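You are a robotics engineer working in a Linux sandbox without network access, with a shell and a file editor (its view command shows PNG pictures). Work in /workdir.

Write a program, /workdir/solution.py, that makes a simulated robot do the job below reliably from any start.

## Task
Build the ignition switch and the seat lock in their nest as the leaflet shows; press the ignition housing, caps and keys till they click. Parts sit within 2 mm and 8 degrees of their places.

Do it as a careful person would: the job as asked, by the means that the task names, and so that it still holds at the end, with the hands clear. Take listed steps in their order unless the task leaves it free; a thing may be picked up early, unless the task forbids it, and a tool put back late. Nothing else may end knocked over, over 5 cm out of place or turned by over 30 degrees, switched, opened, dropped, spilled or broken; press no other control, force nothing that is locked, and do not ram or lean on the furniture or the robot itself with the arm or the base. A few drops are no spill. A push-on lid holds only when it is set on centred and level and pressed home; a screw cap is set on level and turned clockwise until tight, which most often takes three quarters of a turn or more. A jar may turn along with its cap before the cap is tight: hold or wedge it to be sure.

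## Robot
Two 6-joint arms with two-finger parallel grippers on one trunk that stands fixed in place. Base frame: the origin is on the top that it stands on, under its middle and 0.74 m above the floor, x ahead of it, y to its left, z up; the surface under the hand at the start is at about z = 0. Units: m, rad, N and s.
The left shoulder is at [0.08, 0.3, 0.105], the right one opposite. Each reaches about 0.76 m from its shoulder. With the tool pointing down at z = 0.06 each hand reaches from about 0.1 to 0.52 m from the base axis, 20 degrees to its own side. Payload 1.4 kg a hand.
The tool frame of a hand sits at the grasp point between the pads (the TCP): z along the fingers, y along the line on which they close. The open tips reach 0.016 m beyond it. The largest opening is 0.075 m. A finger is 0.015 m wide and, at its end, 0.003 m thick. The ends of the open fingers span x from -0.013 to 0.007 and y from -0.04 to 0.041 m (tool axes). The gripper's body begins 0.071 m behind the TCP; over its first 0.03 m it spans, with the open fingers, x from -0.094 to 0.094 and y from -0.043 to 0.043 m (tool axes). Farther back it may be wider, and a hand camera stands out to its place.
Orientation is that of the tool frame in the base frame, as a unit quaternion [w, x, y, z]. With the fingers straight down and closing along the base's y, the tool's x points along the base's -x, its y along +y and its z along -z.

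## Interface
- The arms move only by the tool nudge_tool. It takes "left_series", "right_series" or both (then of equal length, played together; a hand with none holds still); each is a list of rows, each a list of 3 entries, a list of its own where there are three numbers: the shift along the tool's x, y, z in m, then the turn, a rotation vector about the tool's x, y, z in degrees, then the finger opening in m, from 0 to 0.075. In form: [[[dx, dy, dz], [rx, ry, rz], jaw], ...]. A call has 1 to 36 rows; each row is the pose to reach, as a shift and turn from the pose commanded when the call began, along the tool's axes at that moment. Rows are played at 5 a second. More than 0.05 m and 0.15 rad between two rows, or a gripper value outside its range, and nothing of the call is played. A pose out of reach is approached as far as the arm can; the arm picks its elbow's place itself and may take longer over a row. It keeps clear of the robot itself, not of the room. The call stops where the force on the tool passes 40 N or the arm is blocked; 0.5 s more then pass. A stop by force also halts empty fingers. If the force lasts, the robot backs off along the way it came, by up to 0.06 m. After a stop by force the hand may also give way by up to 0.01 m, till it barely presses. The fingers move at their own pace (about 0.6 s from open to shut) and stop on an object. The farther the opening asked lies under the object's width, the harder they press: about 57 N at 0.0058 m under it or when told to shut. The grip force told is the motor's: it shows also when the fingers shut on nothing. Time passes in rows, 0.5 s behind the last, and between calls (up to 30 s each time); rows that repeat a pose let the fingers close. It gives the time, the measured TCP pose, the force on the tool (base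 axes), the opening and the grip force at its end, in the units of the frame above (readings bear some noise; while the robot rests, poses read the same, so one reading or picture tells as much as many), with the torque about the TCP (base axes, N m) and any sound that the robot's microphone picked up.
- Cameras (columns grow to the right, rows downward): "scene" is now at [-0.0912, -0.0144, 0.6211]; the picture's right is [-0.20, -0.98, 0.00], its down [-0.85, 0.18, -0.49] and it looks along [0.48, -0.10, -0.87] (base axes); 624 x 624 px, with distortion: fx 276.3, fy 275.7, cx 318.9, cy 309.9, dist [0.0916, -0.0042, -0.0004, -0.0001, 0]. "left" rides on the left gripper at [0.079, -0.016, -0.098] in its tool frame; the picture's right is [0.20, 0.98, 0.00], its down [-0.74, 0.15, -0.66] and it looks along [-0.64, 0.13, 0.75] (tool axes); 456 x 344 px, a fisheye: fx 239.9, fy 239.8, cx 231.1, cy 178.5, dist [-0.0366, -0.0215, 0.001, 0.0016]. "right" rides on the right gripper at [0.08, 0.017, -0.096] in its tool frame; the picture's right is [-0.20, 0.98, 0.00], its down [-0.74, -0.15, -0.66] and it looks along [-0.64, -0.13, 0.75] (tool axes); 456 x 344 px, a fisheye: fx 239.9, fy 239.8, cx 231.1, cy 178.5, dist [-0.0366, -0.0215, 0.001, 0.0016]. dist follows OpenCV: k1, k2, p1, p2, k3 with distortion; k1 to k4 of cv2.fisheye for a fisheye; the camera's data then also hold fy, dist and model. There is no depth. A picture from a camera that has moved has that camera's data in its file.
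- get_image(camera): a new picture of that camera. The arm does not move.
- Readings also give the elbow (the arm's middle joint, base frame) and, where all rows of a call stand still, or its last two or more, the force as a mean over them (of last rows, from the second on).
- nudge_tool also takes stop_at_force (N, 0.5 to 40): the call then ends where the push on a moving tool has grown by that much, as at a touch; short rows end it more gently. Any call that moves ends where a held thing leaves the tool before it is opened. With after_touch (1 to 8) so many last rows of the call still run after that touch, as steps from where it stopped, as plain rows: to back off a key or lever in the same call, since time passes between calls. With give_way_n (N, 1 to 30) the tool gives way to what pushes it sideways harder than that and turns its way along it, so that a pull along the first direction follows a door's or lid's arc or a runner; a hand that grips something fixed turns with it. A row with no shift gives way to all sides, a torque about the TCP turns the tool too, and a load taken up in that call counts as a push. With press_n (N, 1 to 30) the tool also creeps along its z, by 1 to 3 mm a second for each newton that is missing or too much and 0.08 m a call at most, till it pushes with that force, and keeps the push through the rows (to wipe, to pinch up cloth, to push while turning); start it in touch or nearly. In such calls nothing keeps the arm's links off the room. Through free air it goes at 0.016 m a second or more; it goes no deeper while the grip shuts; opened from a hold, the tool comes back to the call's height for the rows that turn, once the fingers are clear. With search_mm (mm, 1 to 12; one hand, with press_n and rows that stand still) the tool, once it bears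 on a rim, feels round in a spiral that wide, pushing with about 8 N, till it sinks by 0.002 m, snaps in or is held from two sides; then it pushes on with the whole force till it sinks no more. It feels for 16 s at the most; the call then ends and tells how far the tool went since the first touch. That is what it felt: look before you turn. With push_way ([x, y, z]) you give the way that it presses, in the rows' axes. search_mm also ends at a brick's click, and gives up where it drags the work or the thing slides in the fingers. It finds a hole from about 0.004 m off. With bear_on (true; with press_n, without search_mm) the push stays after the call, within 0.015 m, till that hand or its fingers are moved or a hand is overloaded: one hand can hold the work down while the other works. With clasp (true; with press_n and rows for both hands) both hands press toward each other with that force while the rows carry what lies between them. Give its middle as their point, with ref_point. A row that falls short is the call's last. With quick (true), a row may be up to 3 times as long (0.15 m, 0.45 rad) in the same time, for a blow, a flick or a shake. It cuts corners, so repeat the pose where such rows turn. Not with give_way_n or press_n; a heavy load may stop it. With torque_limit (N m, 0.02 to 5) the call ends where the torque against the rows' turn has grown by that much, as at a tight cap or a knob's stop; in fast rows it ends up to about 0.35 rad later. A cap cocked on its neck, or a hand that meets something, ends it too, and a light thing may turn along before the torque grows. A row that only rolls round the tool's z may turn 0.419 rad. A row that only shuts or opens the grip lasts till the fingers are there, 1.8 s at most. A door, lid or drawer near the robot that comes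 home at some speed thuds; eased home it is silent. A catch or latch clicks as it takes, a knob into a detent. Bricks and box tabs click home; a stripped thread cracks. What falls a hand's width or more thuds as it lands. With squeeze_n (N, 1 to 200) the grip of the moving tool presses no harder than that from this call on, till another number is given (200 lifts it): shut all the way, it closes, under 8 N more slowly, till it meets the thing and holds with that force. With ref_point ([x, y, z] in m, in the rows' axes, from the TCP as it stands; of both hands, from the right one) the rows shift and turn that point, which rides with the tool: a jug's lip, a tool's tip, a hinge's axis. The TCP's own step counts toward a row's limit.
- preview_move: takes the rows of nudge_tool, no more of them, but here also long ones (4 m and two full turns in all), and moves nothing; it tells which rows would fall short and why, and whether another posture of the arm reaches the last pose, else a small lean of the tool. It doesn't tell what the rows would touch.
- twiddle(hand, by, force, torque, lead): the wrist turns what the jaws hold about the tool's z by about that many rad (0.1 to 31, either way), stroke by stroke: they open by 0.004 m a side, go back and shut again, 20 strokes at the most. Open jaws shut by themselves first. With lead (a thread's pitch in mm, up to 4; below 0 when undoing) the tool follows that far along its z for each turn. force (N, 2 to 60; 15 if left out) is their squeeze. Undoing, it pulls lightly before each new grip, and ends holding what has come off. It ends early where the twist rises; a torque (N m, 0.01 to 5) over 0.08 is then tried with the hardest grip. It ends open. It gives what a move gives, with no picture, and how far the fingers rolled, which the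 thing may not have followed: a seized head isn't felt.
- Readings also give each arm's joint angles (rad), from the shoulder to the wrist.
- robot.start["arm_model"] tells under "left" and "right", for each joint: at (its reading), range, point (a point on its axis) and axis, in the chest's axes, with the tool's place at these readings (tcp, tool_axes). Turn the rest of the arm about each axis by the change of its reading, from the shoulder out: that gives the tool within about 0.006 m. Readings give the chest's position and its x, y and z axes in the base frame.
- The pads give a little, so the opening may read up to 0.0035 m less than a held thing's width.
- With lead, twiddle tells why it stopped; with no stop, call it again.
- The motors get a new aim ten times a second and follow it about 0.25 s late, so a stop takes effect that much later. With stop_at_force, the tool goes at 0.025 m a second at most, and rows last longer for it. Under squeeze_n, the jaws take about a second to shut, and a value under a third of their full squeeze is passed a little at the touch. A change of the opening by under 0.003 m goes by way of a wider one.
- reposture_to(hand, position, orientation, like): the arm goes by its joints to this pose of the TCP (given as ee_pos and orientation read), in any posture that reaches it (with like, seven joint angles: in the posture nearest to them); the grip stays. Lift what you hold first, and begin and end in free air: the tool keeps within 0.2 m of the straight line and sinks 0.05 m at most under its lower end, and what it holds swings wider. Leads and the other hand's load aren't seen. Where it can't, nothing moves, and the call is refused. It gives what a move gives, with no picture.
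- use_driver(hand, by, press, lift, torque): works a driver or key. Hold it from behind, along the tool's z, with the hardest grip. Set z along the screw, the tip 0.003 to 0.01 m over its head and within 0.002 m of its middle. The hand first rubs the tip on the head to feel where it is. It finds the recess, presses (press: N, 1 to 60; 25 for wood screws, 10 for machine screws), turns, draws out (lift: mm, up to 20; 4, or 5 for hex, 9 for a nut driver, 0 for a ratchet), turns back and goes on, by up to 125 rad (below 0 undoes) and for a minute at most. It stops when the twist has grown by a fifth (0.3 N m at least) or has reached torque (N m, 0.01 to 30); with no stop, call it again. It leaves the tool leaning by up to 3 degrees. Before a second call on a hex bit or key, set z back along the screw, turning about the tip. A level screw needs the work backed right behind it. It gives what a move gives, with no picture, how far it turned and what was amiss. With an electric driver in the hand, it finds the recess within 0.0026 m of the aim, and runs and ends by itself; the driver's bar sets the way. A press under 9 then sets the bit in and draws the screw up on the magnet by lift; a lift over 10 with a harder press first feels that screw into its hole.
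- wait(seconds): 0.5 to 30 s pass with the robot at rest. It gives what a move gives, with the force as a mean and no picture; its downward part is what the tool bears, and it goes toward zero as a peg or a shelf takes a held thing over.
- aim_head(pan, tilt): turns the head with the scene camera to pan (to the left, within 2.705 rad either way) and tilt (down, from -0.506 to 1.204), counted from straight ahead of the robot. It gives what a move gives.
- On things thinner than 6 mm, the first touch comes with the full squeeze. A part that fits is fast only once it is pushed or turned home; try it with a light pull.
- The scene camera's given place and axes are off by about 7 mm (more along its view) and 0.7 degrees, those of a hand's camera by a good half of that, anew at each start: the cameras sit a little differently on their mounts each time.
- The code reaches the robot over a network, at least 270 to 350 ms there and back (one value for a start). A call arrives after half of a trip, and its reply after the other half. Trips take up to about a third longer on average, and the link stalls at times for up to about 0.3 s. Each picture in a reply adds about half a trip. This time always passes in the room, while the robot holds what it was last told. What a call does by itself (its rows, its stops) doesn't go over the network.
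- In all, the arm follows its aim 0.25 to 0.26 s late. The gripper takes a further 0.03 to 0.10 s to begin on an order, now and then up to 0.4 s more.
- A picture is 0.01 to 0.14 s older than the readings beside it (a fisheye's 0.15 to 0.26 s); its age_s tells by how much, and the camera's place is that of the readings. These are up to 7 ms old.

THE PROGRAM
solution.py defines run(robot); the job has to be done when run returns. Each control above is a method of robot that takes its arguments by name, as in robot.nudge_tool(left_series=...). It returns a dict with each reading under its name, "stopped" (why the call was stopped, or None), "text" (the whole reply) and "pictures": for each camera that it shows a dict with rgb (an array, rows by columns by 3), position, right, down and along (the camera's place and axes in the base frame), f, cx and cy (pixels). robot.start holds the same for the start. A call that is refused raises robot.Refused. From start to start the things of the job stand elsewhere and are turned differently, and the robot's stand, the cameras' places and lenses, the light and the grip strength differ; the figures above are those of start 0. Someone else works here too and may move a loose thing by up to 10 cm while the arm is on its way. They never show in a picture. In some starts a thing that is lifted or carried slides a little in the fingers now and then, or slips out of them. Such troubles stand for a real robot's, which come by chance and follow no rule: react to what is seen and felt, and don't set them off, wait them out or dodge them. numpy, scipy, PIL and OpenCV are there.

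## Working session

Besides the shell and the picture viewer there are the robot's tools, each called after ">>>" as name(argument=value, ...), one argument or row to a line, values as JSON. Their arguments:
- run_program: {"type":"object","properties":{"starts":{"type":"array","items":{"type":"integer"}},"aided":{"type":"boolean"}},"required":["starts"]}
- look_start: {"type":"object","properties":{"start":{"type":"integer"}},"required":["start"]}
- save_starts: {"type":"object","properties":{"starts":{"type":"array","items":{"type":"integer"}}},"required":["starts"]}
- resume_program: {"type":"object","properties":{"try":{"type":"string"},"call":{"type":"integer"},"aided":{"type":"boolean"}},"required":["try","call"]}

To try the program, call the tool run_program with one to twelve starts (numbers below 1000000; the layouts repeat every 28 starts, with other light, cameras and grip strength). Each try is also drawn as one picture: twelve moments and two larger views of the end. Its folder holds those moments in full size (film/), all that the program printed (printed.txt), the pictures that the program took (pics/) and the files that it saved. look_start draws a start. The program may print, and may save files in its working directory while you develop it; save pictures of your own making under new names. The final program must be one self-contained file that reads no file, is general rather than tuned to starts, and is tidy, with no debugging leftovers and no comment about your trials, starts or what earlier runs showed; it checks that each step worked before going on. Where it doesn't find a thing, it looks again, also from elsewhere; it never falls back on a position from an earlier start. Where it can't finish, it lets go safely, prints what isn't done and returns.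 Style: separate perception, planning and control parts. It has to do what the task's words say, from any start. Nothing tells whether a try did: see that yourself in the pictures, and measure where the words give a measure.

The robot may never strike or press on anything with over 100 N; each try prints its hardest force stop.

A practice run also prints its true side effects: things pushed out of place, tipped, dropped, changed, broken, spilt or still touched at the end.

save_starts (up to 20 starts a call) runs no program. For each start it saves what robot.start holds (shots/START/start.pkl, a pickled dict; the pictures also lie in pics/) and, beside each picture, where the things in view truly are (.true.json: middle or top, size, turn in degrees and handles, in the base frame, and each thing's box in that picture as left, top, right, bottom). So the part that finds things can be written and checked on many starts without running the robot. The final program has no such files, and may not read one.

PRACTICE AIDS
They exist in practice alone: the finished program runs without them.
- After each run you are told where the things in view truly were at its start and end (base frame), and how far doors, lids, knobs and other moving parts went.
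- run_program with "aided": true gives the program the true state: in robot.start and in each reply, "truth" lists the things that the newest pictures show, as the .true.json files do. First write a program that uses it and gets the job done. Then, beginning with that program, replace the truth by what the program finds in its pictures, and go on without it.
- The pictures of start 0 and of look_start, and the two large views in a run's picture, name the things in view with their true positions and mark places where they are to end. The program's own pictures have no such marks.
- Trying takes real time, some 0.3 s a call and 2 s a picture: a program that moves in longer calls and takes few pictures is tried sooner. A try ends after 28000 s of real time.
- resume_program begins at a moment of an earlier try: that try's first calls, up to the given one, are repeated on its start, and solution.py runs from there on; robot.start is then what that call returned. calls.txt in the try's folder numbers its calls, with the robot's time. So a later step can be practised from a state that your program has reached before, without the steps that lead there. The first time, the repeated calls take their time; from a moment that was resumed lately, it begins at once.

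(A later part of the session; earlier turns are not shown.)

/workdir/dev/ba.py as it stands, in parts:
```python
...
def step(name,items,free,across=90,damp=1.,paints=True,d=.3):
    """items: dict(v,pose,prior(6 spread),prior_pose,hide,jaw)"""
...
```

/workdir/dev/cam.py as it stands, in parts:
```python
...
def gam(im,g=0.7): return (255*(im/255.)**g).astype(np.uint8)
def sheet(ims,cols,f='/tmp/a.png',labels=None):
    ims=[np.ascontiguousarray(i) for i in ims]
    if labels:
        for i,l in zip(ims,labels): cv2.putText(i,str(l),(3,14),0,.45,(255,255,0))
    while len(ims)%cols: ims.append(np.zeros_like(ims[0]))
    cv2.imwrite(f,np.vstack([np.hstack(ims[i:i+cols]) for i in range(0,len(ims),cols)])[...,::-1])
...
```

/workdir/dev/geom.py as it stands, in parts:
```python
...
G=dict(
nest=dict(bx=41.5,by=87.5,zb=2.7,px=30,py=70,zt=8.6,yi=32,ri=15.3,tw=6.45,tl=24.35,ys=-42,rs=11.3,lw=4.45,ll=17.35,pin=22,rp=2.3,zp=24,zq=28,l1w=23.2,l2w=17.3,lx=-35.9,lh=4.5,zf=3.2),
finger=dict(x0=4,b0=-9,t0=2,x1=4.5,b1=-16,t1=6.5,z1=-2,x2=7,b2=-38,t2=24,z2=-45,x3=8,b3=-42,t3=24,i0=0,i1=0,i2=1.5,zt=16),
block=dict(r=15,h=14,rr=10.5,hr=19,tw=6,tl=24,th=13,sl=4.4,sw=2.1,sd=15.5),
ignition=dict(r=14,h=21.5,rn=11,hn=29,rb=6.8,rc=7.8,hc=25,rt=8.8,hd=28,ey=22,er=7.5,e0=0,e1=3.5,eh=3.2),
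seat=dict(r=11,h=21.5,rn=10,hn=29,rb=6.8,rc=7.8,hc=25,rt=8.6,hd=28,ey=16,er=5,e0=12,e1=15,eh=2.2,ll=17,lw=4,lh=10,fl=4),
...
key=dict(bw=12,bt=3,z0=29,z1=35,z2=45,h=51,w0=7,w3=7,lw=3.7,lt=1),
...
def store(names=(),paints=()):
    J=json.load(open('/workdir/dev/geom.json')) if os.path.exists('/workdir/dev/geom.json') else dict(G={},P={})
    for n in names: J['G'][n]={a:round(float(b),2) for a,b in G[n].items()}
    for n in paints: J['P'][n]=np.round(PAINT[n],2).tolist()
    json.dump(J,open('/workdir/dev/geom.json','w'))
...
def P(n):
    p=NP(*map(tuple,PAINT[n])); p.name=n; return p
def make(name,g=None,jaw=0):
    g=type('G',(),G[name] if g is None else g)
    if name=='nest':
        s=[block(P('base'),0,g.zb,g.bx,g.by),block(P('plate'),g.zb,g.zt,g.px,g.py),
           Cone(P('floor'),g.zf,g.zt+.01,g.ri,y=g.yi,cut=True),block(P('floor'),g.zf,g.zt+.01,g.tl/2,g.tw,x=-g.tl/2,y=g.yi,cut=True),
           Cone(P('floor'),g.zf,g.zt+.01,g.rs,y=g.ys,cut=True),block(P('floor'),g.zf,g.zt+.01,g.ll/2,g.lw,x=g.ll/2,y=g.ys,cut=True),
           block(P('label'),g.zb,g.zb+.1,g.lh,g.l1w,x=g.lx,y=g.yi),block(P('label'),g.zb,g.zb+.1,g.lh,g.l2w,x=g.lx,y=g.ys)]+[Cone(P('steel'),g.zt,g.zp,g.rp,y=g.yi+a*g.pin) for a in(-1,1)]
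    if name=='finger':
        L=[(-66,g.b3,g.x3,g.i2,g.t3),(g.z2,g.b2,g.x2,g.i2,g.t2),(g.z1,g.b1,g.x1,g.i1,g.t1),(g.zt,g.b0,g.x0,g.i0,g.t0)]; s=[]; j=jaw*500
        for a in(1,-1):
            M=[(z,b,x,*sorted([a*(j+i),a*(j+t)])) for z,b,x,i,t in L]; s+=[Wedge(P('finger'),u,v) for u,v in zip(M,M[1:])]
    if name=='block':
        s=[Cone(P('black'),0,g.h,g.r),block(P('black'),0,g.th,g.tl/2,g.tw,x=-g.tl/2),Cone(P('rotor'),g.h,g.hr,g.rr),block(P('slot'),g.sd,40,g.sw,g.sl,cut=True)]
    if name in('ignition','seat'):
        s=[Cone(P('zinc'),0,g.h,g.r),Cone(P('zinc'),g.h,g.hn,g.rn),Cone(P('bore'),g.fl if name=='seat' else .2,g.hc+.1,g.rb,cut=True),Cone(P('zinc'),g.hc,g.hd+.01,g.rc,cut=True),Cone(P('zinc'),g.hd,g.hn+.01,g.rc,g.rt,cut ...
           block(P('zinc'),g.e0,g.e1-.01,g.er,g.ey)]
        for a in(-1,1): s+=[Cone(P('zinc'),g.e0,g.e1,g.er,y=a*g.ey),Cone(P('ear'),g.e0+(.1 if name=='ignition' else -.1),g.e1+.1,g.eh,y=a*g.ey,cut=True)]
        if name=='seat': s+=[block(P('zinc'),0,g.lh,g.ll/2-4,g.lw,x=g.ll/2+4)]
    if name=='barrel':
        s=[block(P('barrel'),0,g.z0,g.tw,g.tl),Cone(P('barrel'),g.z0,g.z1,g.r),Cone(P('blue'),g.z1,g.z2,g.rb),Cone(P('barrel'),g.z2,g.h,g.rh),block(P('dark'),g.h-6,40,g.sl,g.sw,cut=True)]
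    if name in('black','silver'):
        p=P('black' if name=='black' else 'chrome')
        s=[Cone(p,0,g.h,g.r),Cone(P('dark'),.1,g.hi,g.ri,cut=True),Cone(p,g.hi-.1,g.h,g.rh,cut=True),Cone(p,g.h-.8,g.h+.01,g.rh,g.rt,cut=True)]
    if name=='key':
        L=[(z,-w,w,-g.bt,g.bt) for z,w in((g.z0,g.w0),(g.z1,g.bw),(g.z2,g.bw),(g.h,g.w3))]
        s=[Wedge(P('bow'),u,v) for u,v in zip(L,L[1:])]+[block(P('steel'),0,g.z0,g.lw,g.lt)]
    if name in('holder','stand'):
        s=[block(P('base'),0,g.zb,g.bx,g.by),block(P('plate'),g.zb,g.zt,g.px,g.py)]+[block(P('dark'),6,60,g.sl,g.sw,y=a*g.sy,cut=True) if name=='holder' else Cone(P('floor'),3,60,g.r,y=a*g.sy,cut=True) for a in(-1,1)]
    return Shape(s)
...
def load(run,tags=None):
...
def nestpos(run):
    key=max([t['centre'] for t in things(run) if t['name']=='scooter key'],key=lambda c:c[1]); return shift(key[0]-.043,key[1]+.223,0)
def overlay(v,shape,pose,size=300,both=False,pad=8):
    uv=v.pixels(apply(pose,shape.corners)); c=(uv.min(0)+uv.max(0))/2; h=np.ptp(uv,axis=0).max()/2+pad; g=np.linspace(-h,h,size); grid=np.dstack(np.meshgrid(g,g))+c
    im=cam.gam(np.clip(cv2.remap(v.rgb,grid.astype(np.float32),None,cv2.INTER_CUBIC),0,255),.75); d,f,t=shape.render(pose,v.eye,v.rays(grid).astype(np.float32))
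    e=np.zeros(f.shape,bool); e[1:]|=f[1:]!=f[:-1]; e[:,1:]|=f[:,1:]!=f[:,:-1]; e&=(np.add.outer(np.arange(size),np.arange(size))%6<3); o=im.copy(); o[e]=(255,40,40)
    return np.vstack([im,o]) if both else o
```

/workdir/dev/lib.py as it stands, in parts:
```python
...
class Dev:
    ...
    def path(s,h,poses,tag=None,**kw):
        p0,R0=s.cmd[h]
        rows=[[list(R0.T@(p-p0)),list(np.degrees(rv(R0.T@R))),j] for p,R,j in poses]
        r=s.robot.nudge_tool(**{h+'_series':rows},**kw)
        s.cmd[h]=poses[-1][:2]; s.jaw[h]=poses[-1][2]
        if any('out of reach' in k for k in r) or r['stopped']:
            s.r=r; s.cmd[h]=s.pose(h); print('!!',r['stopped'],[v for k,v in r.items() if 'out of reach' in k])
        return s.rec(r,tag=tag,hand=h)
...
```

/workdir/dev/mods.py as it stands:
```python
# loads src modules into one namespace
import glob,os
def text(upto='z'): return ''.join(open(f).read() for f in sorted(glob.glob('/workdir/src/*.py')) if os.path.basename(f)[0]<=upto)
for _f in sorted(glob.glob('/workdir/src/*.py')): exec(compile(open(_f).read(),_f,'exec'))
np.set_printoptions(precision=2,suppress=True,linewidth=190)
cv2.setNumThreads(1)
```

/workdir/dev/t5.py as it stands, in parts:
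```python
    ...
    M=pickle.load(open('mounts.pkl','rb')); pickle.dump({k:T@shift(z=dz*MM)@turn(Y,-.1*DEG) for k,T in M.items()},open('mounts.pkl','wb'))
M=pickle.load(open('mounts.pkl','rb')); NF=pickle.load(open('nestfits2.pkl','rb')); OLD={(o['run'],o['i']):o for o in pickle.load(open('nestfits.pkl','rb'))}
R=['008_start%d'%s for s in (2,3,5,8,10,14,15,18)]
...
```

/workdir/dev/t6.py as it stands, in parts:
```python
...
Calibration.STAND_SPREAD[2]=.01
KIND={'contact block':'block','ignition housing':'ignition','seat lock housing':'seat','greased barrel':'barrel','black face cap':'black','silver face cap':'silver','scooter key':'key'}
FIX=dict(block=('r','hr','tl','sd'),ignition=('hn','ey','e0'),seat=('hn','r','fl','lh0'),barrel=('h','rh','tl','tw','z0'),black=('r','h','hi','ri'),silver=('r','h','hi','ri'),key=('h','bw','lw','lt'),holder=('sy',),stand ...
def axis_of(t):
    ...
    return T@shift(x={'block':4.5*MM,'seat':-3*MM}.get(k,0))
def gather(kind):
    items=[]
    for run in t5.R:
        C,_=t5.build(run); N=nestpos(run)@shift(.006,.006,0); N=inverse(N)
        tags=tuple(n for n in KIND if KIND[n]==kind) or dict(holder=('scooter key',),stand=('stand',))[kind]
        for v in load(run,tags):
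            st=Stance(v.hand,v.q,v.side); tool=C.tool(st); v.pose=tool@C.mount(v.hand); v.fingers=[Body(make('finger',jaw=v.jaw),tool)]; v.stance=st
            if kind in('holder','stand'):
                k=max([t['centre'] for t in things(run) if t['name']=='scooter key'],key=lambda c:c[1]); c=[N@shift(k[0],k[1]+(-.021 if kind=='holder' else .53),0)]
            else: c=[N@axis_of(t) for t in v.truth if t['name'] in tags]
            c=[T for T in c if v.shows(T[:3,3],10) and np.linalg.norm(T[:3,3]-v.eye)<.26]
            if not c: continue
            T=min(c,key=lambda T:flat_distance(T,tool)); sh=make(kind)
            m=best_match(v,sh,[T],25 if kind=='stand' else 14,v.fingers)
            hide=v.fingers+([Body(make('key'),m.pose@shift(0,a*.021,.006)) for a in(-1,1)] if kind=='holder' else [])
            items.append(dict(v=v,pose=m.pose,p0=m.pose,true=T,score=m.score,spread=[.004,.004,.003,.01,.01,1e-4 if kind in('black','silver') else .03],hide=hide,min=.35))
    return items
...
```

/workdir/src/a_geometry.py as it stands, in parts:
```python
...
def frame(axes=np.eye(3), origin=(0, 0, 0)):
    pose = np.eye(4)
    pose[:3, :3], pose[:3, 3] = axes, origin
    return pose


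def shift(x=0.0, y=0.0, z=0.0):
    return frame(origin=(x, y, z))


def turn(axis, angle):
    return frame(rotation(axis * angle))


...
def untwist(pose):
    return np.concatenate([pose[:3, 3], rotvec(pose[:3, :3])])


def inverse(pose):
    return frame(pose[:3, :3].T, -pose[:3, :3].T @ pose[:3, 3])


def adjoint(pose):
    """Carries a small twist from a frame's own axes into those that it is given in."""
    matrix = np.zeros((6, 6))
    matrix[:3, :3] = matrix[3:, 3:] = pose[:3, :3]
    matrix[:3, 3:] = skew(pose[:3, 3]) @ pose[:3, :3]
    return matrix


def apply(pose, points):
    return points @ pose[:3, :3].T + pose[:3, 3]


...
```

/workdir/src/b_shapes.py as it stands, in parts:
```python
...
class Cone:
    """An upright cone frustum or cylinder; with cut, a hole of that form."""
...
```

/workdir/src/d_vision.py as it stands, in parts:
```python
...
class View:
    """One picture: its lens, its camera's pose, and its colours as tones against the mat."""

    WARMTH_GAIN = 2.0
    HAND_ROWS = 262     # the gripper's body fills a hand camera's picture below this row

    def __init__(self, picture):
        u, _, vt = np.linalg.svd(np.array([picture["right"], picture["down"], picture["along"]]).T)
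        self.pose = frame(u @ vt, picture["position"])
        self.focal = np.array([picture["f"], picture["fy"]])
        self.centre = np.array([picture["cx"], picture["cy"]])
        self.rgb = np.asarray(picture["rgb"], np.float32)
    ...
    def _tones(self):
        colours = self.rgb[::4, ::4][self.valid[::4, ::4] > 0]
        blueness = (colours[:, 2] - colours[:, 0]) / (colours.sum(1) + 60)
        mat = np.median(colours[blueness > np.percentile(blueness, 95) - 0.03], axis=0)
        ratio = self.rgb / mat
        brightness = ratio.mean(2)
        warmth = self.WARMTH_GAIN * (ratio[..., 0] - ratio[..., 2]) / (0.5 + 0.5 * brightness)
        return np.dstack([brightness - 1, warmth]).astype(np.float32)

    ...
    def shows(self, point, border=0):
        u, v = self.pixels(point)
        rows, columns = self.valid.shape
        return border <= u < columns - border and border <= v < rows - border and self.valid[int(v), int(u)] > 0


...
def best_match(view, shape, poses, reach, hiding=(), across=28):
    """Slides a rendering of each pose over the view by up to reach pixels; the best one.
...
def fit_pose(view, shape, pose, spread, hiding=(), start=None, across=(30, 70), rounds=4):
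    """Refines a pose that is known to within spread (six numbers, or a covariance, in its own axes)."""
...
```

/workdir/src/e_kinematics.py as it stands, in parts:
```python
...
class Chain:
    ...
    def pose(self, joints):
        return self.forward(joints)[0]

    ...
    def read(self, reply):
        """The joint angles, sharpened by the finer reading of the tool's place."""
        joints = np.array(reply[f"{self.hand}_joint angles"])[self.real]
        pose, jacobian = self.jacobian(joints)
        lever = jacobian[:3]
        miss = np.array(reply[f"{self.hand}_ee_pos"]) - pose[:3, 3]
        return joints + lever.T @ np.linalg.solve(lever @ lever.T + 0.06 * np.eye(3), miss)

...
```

```bash
cd /workdir/dev; cat > /tmp/p.py <<'E'
import sys; sys.path.insert(0,'/workdir/dev')
from geom import *
sh=make('nest'); ims=[]
for run in ('006_start6','006_start12','004_start0'):
  V=load(run,('nest',) if run[2]=='6' else None); N=nestpos(run); V.sort(key=lambda v:v.eye[2]/np.linalg.norm(v.eye-N[:3,3]))
  V=[v for v in V if v.shows(N[:3,3],10)]
  for v in V[:1]:
    m=best_match(v,sh,[N@turn(Z,a*DEG) for a in(-4,0,4)],45,v.fingers,across=50); f=fit_pose(v,sh,m.pose,[.01]*3+[.1]*3,v.fingers,across=(40,80,160)); print(v.eye,f.likeness)
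    o=overlay(v,sh,f.pose,900); ims.append(o[250:650])
for run in ('008_start2',):
    for v in load(run,('stand',))[:1]+load(run,('scooter',))[:2]: ims.append(cv2.resize(cam.gam(v.rgb[:170,40:420].astype(np.uint8)),(900,400),interpolation=cv2.INTER_CUBIC))
cam.sheet(ims,2)
E
OMP_NUM_THREADS=1 python /tmp/p.py
```

```text
[0.2575 0.1256 0.0674] 0.8212425006237503
[0.2142 0.0834 0.0669] 0.7926611681626073Traceback (most recent call last):
  File "/tmp/p.py", line 5, in <module>
    V=load(run,('nest',) if run[2]=='6' else None); N=nestpos(run); V.sort(key=lambda v:v.eye[2]/np.linalg.norm(v.eye-N[:3,3]))
  File "/workdir/dev/geom.py", line 77, in load
    v=View(p); v.hand=k; v.run=run; v.tag=r['tag']; st=r['state']; v.truth=r['truth']; v.i=i; v.read=v.pose.copy()
                                          ~^^^^^^^
KeyError: 'tag'
```

View /tmp/a.png

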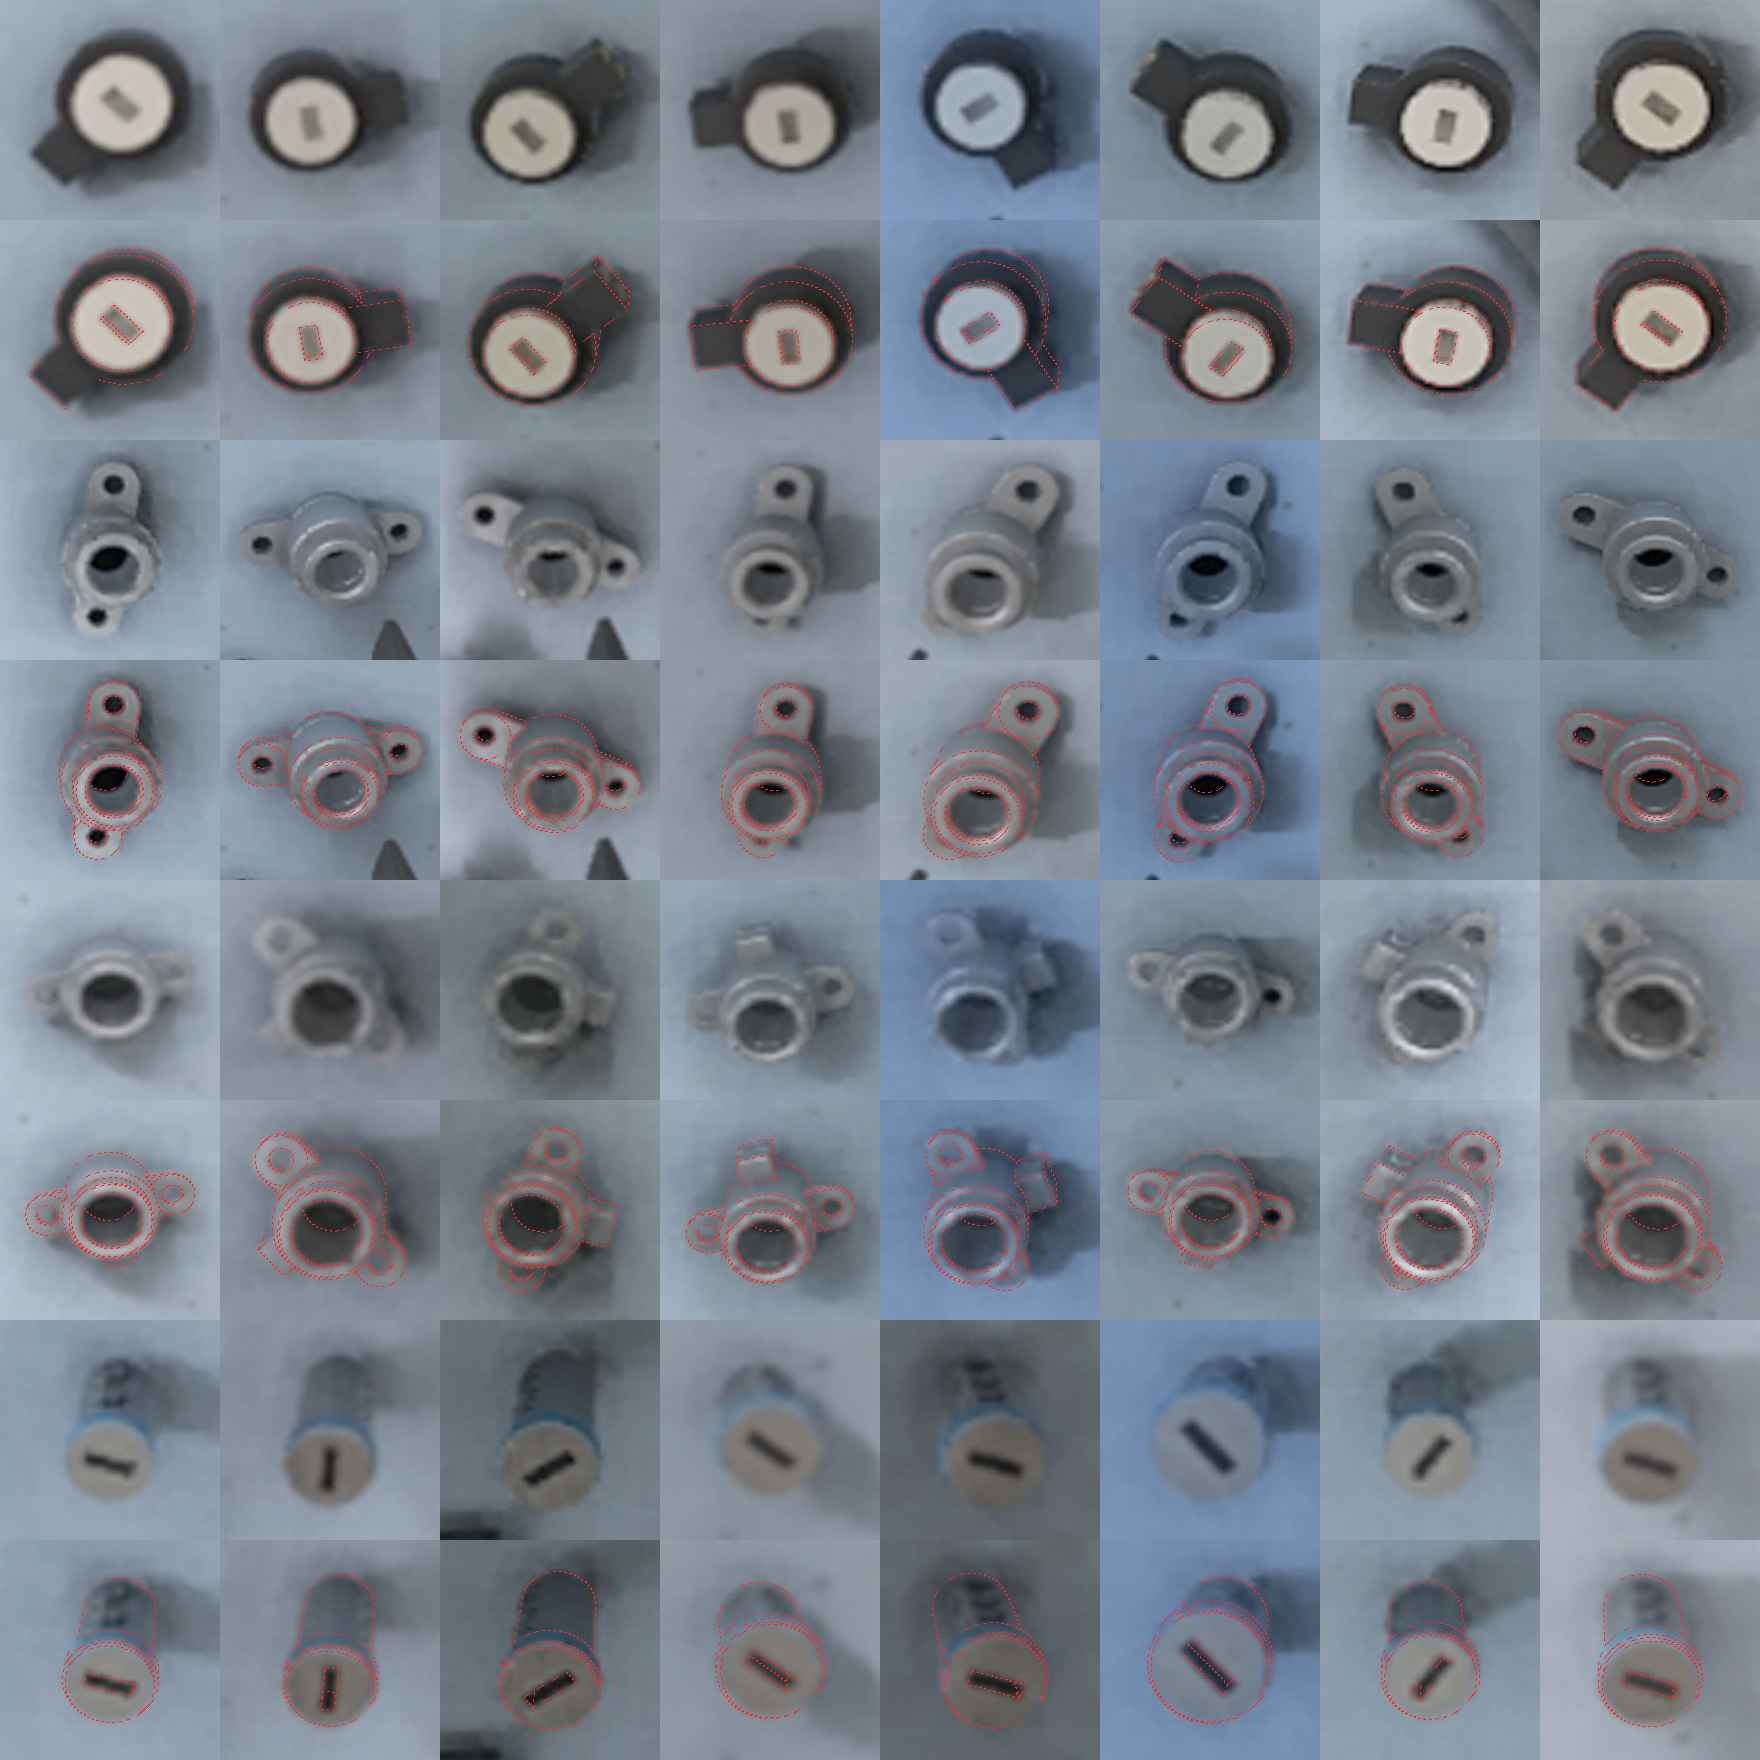

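```bash
cd /workdir/dev; rm /tmp/a.png; sed -i "s/,'004_start0')/,'006_start20')/" /tmp/p.py; OMP_NUM_THREADS=1 python /tmp/p.py
```

```text
[0.2575 0.1256 0.0674] 0.8212425006237503
[0.2142 0.0834 0.0669] 0.7926611681626073
[0.2617 0.0323 0.0681] 0.833327561564919
```

View /tmp/a.png

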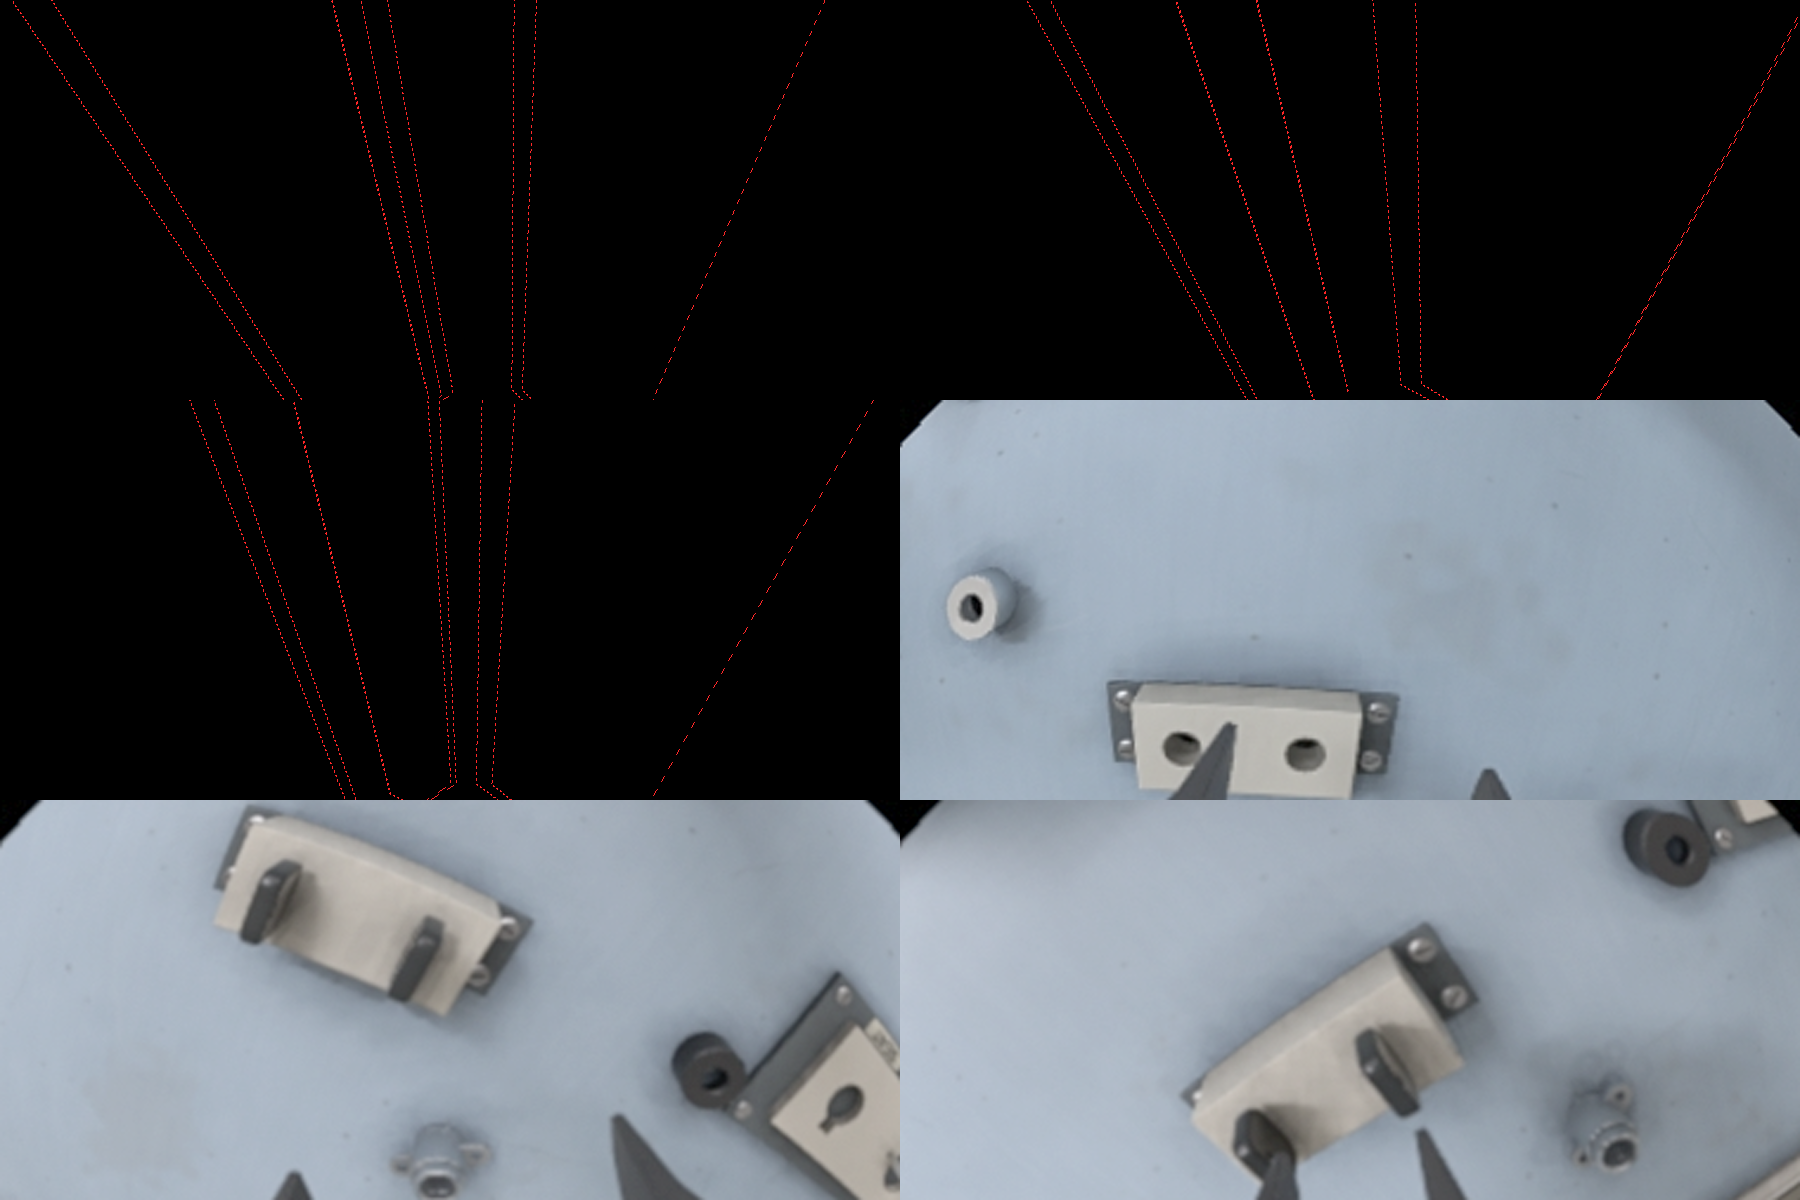

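```bash
cd /workdir/dev; python - <<'E'
s=open('geom.py').read()
s=s.replace("block(P('base'),0,g.zb,g.bx,g.by),block(P('plate'),g.zb,g.zt,g.px,g.py),\n","block(P('base'),g.z0,g.zb,g.bx,g.by),block(P('plate'),g.zb,g.zt,g.px,g.py),\n").replace("nest=dict(bx","nest=dict(z0=0,bx").replace("return shift(key[0]-.043,key[1]+.223,0)","return shift(key[0]-.039,key[1]+.228,0)")
s=s.replace("Cone(P('bore'),g.fl if name=='seat' else .2,","Cone(P('bore'),g.fl,").replace("e0=0,e1=3.5,eh=3.2","e0=0,e1=3.5,eh=3.2,fl=5")
open('geom.py','w').write(s)
s=open('t6.py').read()
s=s.replace("N=nestpos(run)@shift(.006,.006,0); N=inverse(N)","N=inverse(nestpos(run))").replace("spread=[.004,.004,.003,.01,.01,","spread=[.004,.004,.0002,.003,.003,")
s=s.replace("FIX=dict(block=('r','hr','tl','sd'),ignition=('hn','ey','e0'),seat=('hn','r','fl','lh0'),barrel=('h','rh','tl','tw','z0'),black=('r','h','hi','ri'),silver=('r','h','hi','ri'),key=('h','bw','lw','lt'),holder=('sy',),stand=('sy',))",
"FIX=dict(block=('hr','sd'),ignition=('hn','e0','hc','hd','rc'),seat=('hn','hc','hd','rc'),barrel=('h','tl','tw','z0'),black=('h','hi','ri'),silver=('h','hi','ri'),key=('h','lw','lt'),holder=(),stand=())")
s=s.replace("m=best_match(v,sh,[T],25 if kind=='stand' else 14,v.fingers)","m=best_match(v,sh,[T],70 if kind=='stand' else 14,v.fingers); m=m._replace(pose=settle(v,sh,m.pose,T[2,3]))").replace("def gather","def settle(v,sh,T,z):\n    c=apply(T,sh.middle); d=c-v.eye; return frame(origin=d*(z-T[2,3])/d[2])@T\ndef gather")
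open('t6.py','w').write(s)
from geom import *
G['nest'].update(zb=6,zt=12,zf=6.6,zp=27.4,z0=0)
G['holder'].update(bx=16,by=50,zb=3,px=15,py=38,zt=26); G['stand'].update(bx=16,by=50,zb=3,px=17,py=38,zt=18,r=6.8)
G['barrel'].update(r=6.3,rh=7,rb=7.5,z1=29.5,z2=32,sl=3.9,sw=1.1)
G['ignition'].update(rc=7.8,hc=26.5,hd=28.3,rt=8.6,rb=6.8); G['seat'].update(rc=7.8,hc=26.5,hd=28.3,rt=8.6,rb=6.8,rn=9.3,fl=8)
store(['nest','holder','stand','barrel','ignition','seat'])
NF=pickle.load(open('nestfits2.pkl','rb'))
for k in NF:
    S=shift(z=-3.4*MM); NF[k]['T']=NF[k]['T']@S; NF[k]['info']=adjoint(S).T@NF[k]['info']@adjoint(S)
pickle.dump(NF,open('nestfits2.pkl','wb'))
E
cat > /tmp/p.py <<'E'
import sys; sys.path.insert(0,'/workdir/dev')
from ba import *
NF=pickle.load(open('nestfits2.pkl','rb')); items=[]
for s in (2,3,5,8,10,14,15,18):
    run='008_start%d'%s
    for v in load(run,('nest',))[1::6]:
        T=v.pose@NF[run,v.i]['T']; items.append(dict(v=v,pose=T,p0=T,spread=[.01]*3+[.1]*3,hide=v.fingers))
for i in range(5): n=step('nest',items,['z0','zb','bx','by','zf','zp'],across=160,d=.6,paints=False)
store(['nest'])
cam.sheet([overlay(it['v'],make('nest'),it['pose'],800)[150:650] for it in items[:2]],2,'/tmp/c.png')
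E
export OMP_NUM_THREADS=1; (python /tmp/p.py; python t6.py block ignition key ) > /tmp/n.txt 2>&1 & sleep 2; python t6.py  seat barrel silver black stand holder > /tmp/f.txt 2>&1; wait; cat /tmp/n.txt /tmp/f.txt | awk '/ like /{n[$1]++; if(n[$1]!=5&&n[$1]!=7)next}1' | cut -c1-220; python -c "
import cv2,numpy as np
cv2.imwrite('/tmp/a.png',np.vstack([cv2.imread('/tmp/%s.png'%k)[220:] for k in ('silver','key','holder','stand')]))"
```

```text
nest like 0.854 z0=-0.70 zb=5.98 bx=41.85 by=87.75 zf=6.88 zp=29.05
block 24 [0.87 0.89 0.91 0.91 0.91 0.91 0.92 0.92 0.93 0.93 0.93 0.93 0.93 0.94 0.94 0.94 0.94 0.94 0.94 0.95 0.95 0.95 0.95 0.96]
block like 0.893 r=14.74 h=13.63 rr=10.14 tw=5.92 tl=23.85 th=13.73 sl=4.24 sw=2.13
block like 0.894 r=14.73 h=13.65 rr=10.14 tw=5.92 tl=23.86 th=13.70 sl=4.24 sw=2.13
{'black': [[-0.37, -0.01], [-0.44, 0.1]], 'rotor': [[-0.0, 0.43], [0.56, 0.64]], 'slot': [[-0.01, 0.47], [0.04, 0.48]]}
err [ 0.4002  1.7137  0.0313  0.0899 -0.0593  0.2233] [3.2493 3.1441 0.2916 0.2852 0.2086 0.5407]
ignition 18 [0.53 0.56 0.57 0.6  0.6  0.61 0.61 0.62 0.62 0.64 0.67 0.68 0.69 0.7  0.7  0.71 0.71 0.82]
ignition like 0.753 r=14.14 h=21.38 rn=10.93 rb=6.60 rt=9.95 ey=22.02 er=7.52 e1=5.31 eh=3.13 fl=6.35
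ignition like 0.758 r=14.14 h=21.55 rn=11.01 rb=6.57 rt=10.12 ey=22.01 er=7.52 e1=5.48 eh=3.14 fl=6.59
{'bore': [[-0.31, -0.0], [-0.64, -0.1]], 'ear': [[-0.49, -0.08], [-0.57, -0.11]], 'zinc': [[-0.08, 0.05], [0.12, 0.25]]}
err [-2.5419  2.7789  0.0202 -0.0073 -0.1284 -0.2984] [2.8297 0.6628 0.1281 0.1212 0.1715 0.4775]
key 48 [0.26 0.37 0.38 0.39 0.39 0.4  0.41 0.43 0.44 0.45 0.47 0.47 0.47 0.48 0.49 0.49 0.5  0.51 0.52 0.52 0.52 0.52 0.52 0.54 0.54 0.54 0.55 0.55 0.55 0.56 0.56 0.56 0.56
 0.57 0.57 0.57 0.57 0.58 0.58 0.59 0.59 0.59 0.59 0.59 0.6  0.6  0.61 0.62]
key like 0.683 bw=11.00 bt=2.83 z0=30.22 z1=33.86 z2=47.09 w0=6.81 w3=8.41
key like 0.729 bw=10.65 bt=2.84 z0=30.39 z1=33.71 z2=47.59 w0=6.68 w3=8.43
{}
err [-3.8738 -0.6557 -0.0118  0.0183  0.0268  0.675 ] [0.8384 0.7264 0.1465 0.1411 0.0458 0.5398]
seat 24 [0.53 0.58 0.6  0.6  0.6  0.61 0.61 0.62 0.63 0.64 0.66 0.67 0.67 0.68 0.68 0.68 0.69 0.69 0.71 0.72 0.74 0.77 0.77 0.81]
seat like 0.693 r=11.17 h=22.58 rn=9.43 rb=6.40 rt=7.78 ey=15.41 er=5.35 e0=10.47 e1=12.43 eh=2.60 ll=17.15 lw=4.07 lh=12.46 fl=7.78
seat like 0.697 r=11.13 h=22.56 rn=9.38 rb=6.41 rt=7.56 ey=15.39 er=5.39 e0=10.19 e1=12.25 eh=2.54 ll=17.14 lw=4.07 lh=12.43 fl=7.69
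{'bore': [[-0.33, 0.03], [-0.52, -0.02]], 'ear': [[-0.18, 0.12], [-0.7, 0.1]], 'zinc': [[-0.04, 0.06], [0.1, 0.23]]}
err [-1.2111 -0.0681 -0.0164  0.0077  0.0215 -0.1999] [2.2493 3.0306 0.0887 0.1059 0.1411 0.6062]
barrel 45 [0.57 0.76 0.79 0.81 0.82 0.82 0.82 0.83 0.83 0.84 0.84 0.85 0.85 0.85 0.86 0.86 0.86 0.86 0.86 0.86 0.86 0.86 0.86 0.86 0.87 0.87 0.87 0.87 0.87 0.88 0.88 0.88 0.88
 0.88 0.88 0.88 0.89 0.89 0.89 0.89 0.89 0.9  0.9  0.9  0.91]
barrel like 0.882 r=5.99 z1=29.22 rb=7.36 z2=32.88 rh=6.66 sl=3.89 sw=1.08
barrel like 0.879 r=5.99 z1=29.16 rb=7.35 z2=33.04 rh=6.62 sl=3.89 sw=1.08
{'barrel': [[-0.26, -0.04], [-0.08, 0.46]], 'blue': [[-0.23, -0.76], [0.04, -0.06]], 'dark': [[-0.64, 0.09], [-0.65, 0.05]]}
err [ 1.0811  1.0631  0.0106 -0.0241 -0.0151  0.3908] [3.2141 3.153  0.1054 0.0862 0.0707 0.9467]
silver 24 [0.33 0.49 0.51 0.52 0.53 0.63 0.7  0.7  0.71 0.74 0.75 0.75 0.75 0.76 0.78 0.8  0.8  0.8  0.82 0.83 0.84 0.85 0.85 0.86]
silver like 0.553 r=12.03 rh=4.91 rt=5.08
silver like 0.551 r=12.05 rh=4.92 rt=5.08
{'chrome': [[-0.07, 0.0], [0.04, 0.35]], 'dark': [[-0.57, -0.1], [-0.6, -0.11]]}
err [-1.8806  1.4149  0.0151  0.0215 -0.0032 -0.    ] [2.5501 2.6426 0.1284 0.0456 0.0564 0.    ]
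black 24 [0.76 0.79 0.79 0.79 0.81 0.82 0.82 0.82 0.82 0.83 0.83 0.84 0.84 0.84 0.85 0.85 0.85 0.86 0.86 0.86 0.86 0.86 0.86 0.86]
black like 0.686 r=13.70 rh=5.62 rt=5.59
black like 0.686 r=13.70 rh=5.66 rt=5.64
{'black': [[-0.4, -0.04], [-0.44, 0.09]], 'dark': [[-0.77, -0.17], [-0.63, -0.16]]}
err [ 0.6979 -3.0564 -0.0899  0.0135  0.0543  0.    ] [2.5084 3.1098 0.4146 0.1164 0.0591 0.    ]
stand 24 [0.38 0.45 0.53 0.56 0.57 0.58 0.59 0.6  0.62 0.66 0.66 0.67 0.67 0.68 0.69 0.71 0.75 0.76 0.76 0.78 0.78 0.78 0.81 0.83]
stand like 0.799 bx=17.08 by=52.52 zb=2.68 px=17.28 py=38.30 zt=18.39 r=6.69 sy=21.10
stand like 0.804 bx=17.23 by=52.77 zb=2.49 px=17.25 py=38.30 zt=18.50 r=6.68 sy=21.10
{}
err [ 35.5189 -44.6769   0.053    0.259   -0.0005  -0.164 ] [ 2.5634 10.2244  0.3338  0.2802  0.1432  0.2392]
holder 48 [0.33 0.35 0.36 0.36 0.37 0.37 0.38 0.39 0.39 0.4  0.4  0.42 0.42 0.42 0.42 0.43 0.43 0.43 0.43 0.43 0.43 0.43 0.44 0.44 0.44 0.44 0.45 0.45 0.45 0.45 0.45 0.46 0.46
 0.46 0.46 0.46 0.46 0.47 0.47 0.47 0.48 0.49 0.49 0.49 0.49 0.5  0.5  0.5 ]
holder like 0.318 bx=16.33 by=51.96 zb=3.34 px=15.66 py=38.31 zt=26.99 sl=4.56 sw=1.30 sy=21.74
holder like 0.413 bx=16.62 by=52.81 zb=3.42 px=16.08 py=38.91 zt=27.96 sl=4.20 sw=1.56 sy=21.75
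{}
err [-4.5521 -0.8604  0.4734  0.0103 -0.0223  0.0539] [1.0548 0.7    0.234  0.1647 0.0728 0.2729]
```

View /tmp/a.png

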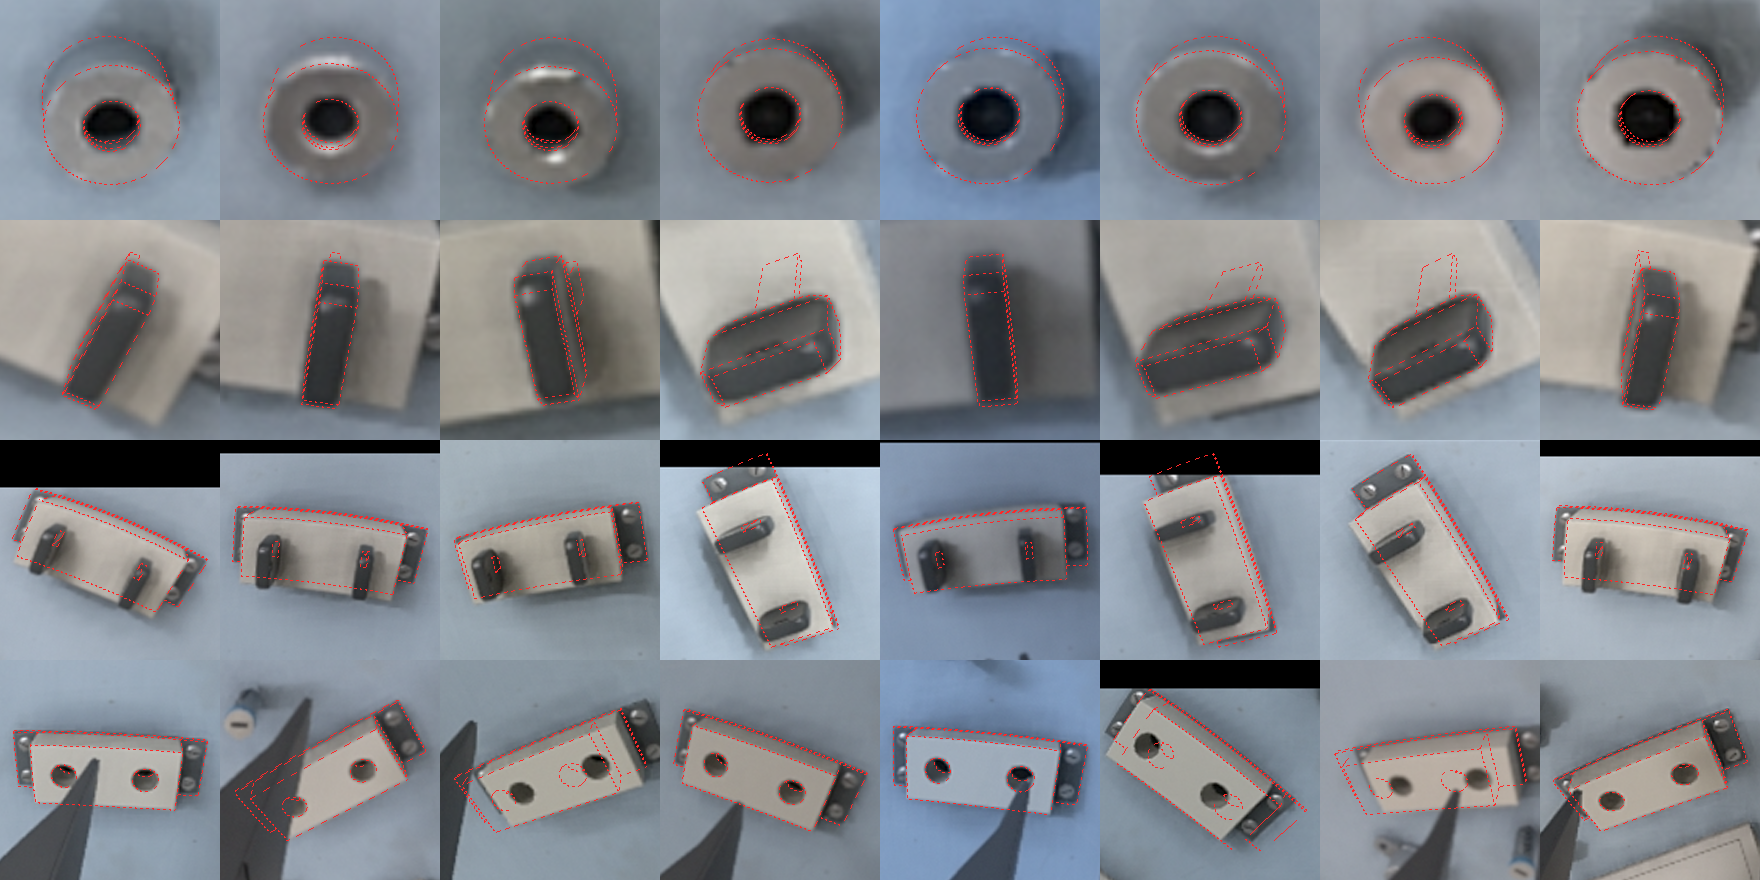

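```bash
cd /workdir/dev; sed -i 's/shift(key\[0\]-.039,key\[1\]+.228,0)/shift(key[0]-.035,key[1]+.229,0)/' geom.py; sed -i "s/c=\[N@shift(k\[0\],k\[1\]+(-.021 if kind=='holder' else .53),0)\]/c=[shift(.035,-.25) if kind=='holder' else shift(.075,.25)]/; s/70 if kind=='stand' else 14/20 if kind=='stand' else 14/" t6.py
sed -i 's|        ratio = self.rgb / mat|        ratio = (self.rgb / mat) ** self.GAMMA|; s|        warmth = self.WARMTH_GAIN \* (ratio\[..., 0\] - ratio\[..., 2\]) / (0.5 + 0.5 \* brightness)|        warmth = self.WARMTH_GAIN * (ratio[..., 0] - ratio[..., 2]) / (0.5 + 0.5 * brightness)|; s|return np.dstack(\[brightness - 1, warmth\]).astype(np.float32)|return np.dstack([brightness - 1, warmth]).astype(np.float32) / self.GAMMA|; s|    WARMTH_GAIN = 2.0|    GAMMA = 1.0\n    WARMTH_GAIN = 2.0|' ../src/d_vision.py
python - <<'E'
from geom import *
G['holder'].update(bx=17,by=52.5,zb=3,px=17.2,py=38.3,zt=33.5,sy=21,sl=4.3,sw=1.3); G['nest'].update(z0=0,bx=41.9,by=87.8); store(['holder','nest'])
E
cat > /tmp/p.py <<'E'
import sys; sys.path.insert(0,'/workdir/dev')
from t6 import *
for kind in ('black','block','barrel'):
  items=gather(kind)
  for g in (1,1.6,2.2):
    View.GAMMA=g
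    for it in items: it['v'].tones=it['v']._tones()
    for i in range(3): step(kind,items,dict(black=['r','rh'],block=['r','rr','tw','tl'],barrel=['rh','rb','r','sl','sw'])[kind],across=80,d=.5,damp=.7)
    sh=make(kind); z=[]
    for it in items: f=fit_pose(it['v'],sh,it['pose'],[.01]*3+[.003]*2+[it['spread'][5]],it['hide'],across=(80,80)); z.append([f.pose[2,3]/MM,untwist(inverse(it['true'])@f.pose)[5]/DEG])
    print('GAMMA',g,np.mean(z,0),np.std(z,0))
  View.GAMMA=1
E
export OMP_NUM_THREADS=1; python t6.py stand holder > /tmp/n.txt 2>&1 & python /tmp/p.py | grep -B1 GAMMA; wait; cat /tmp/n.txt| awk '/ like /{n[$1]++; if(n[$1]!=5&&n[$1]!=7)next}1' | cut -c1-220
```

```text
black like 0.686 r=13.70 rh=5.67
GAMMA 1 [0.1249 0.0001] [1.8013 0.0001]
--
black like 0.681 r=13.81 rh=5.89
GAMMA 1.6 [0.2376 0.0001] [1.8769 0.0001]
--
black like 0.660 r=13.93 rh=6.05
GAMMA 2.2 [0.3135 0.0001] [1.8902 0.0001]
--
block like 0.893 r=14.73 rr=10.15 tw=5.92 tl=23.85
GAMMA 1 [0.149  0.2698] [0.7202 0.5492]
--
block like 0.911 r=14.84 rr=10.05 tw=6.02 tl=23.95
GAMMA 1.6 [0.0717 0.2975] [0.6794 0.5612]
--
block like 0.918 r=14.93 rr=9.98 tw=6.09 tl=24.02
GAMMA 2.2 [0.0132 0.2898] [0.7279 0.6494]
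--
barrel like 0.883 rh=6.58 rb=7.34 r=6.00 sl=3.89 sw=1.08
GAMMA 1 [0.5892 0.4152] [1.6434 1.2418]
--
barrel like 0.887 rh=6.63 rb=7.34 r=6.07 sl=3.94 sw=1.16
GAMMA 1.6 [0.5018 0.7756] [1.3916 1.6757]
--
barrel like 0.887 rh=6.69 rb=7.33 r=6.14 sl=3.98 sw=1.23
GAMMA 2.2 [0.3404 0.8912] [1.1603 2.1571]
stand 24 [0.78 0.83 0.83 0.84 0.85 0.86 0.86 0.87 0.87 0.87 0.87 0.87 0.87 0.87 0.88 0.88 0.88 0.89 0.89 0.9  0.9  0.9  0.91 0.91]
stand like 0.822 bx=17.28 by=53.01 zb=2.37 px=17.27 py=38.38 zt=18.61 r=6.70 sy=21.16
stand like 0.823 bx=17.26 by=53.02 zb=2.35 px=17.26 py=38.37 zt=18.65 r=6.70 sy=21.16
{}
err [-0.2604  6.7451 -0.0296  0.3516 -0.0183 -0.0985] [2.2989 1.151  0.6756 0.2584 0.1679 0.1348]
holder 48 [0.37 0.38 0.39 0.41 0.45 0.45 0.46 0.47 0.49 0.49 0.5  0.51 0.51 0.52 0.52 0.53 0.53 0.53 0.53 0.53 0.53 0.53 0.53 0.54 0.54 0.54 0.54 0.54 0.54 0.55 0.55 0.55 0.55
 0.55 0.55 0.55 0.55 0.55 0.56 0.56 0.57 0.57 0.57 0.57 0.57 0.58 0.58 0.62]
holder like 0.695 bx=17.15 by=52.85 zb=3.06 px=17.08 py=38.23 zt=33.44 sl=5.43 sw=2.26 sy=21.15
holder like 0.694 bx=17.14 by=52.85 zb=3.06 px=17.08 py=38.23 zt=33.43 sl=6.14 sw=2.37 sy=21.19
{}
err [ 0.5408  0.2507  0.0043  0.0391 -0.0391  0.0121] [1.0541 0.9579 0.2007 0.1567 0.0759 0.1496]
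```

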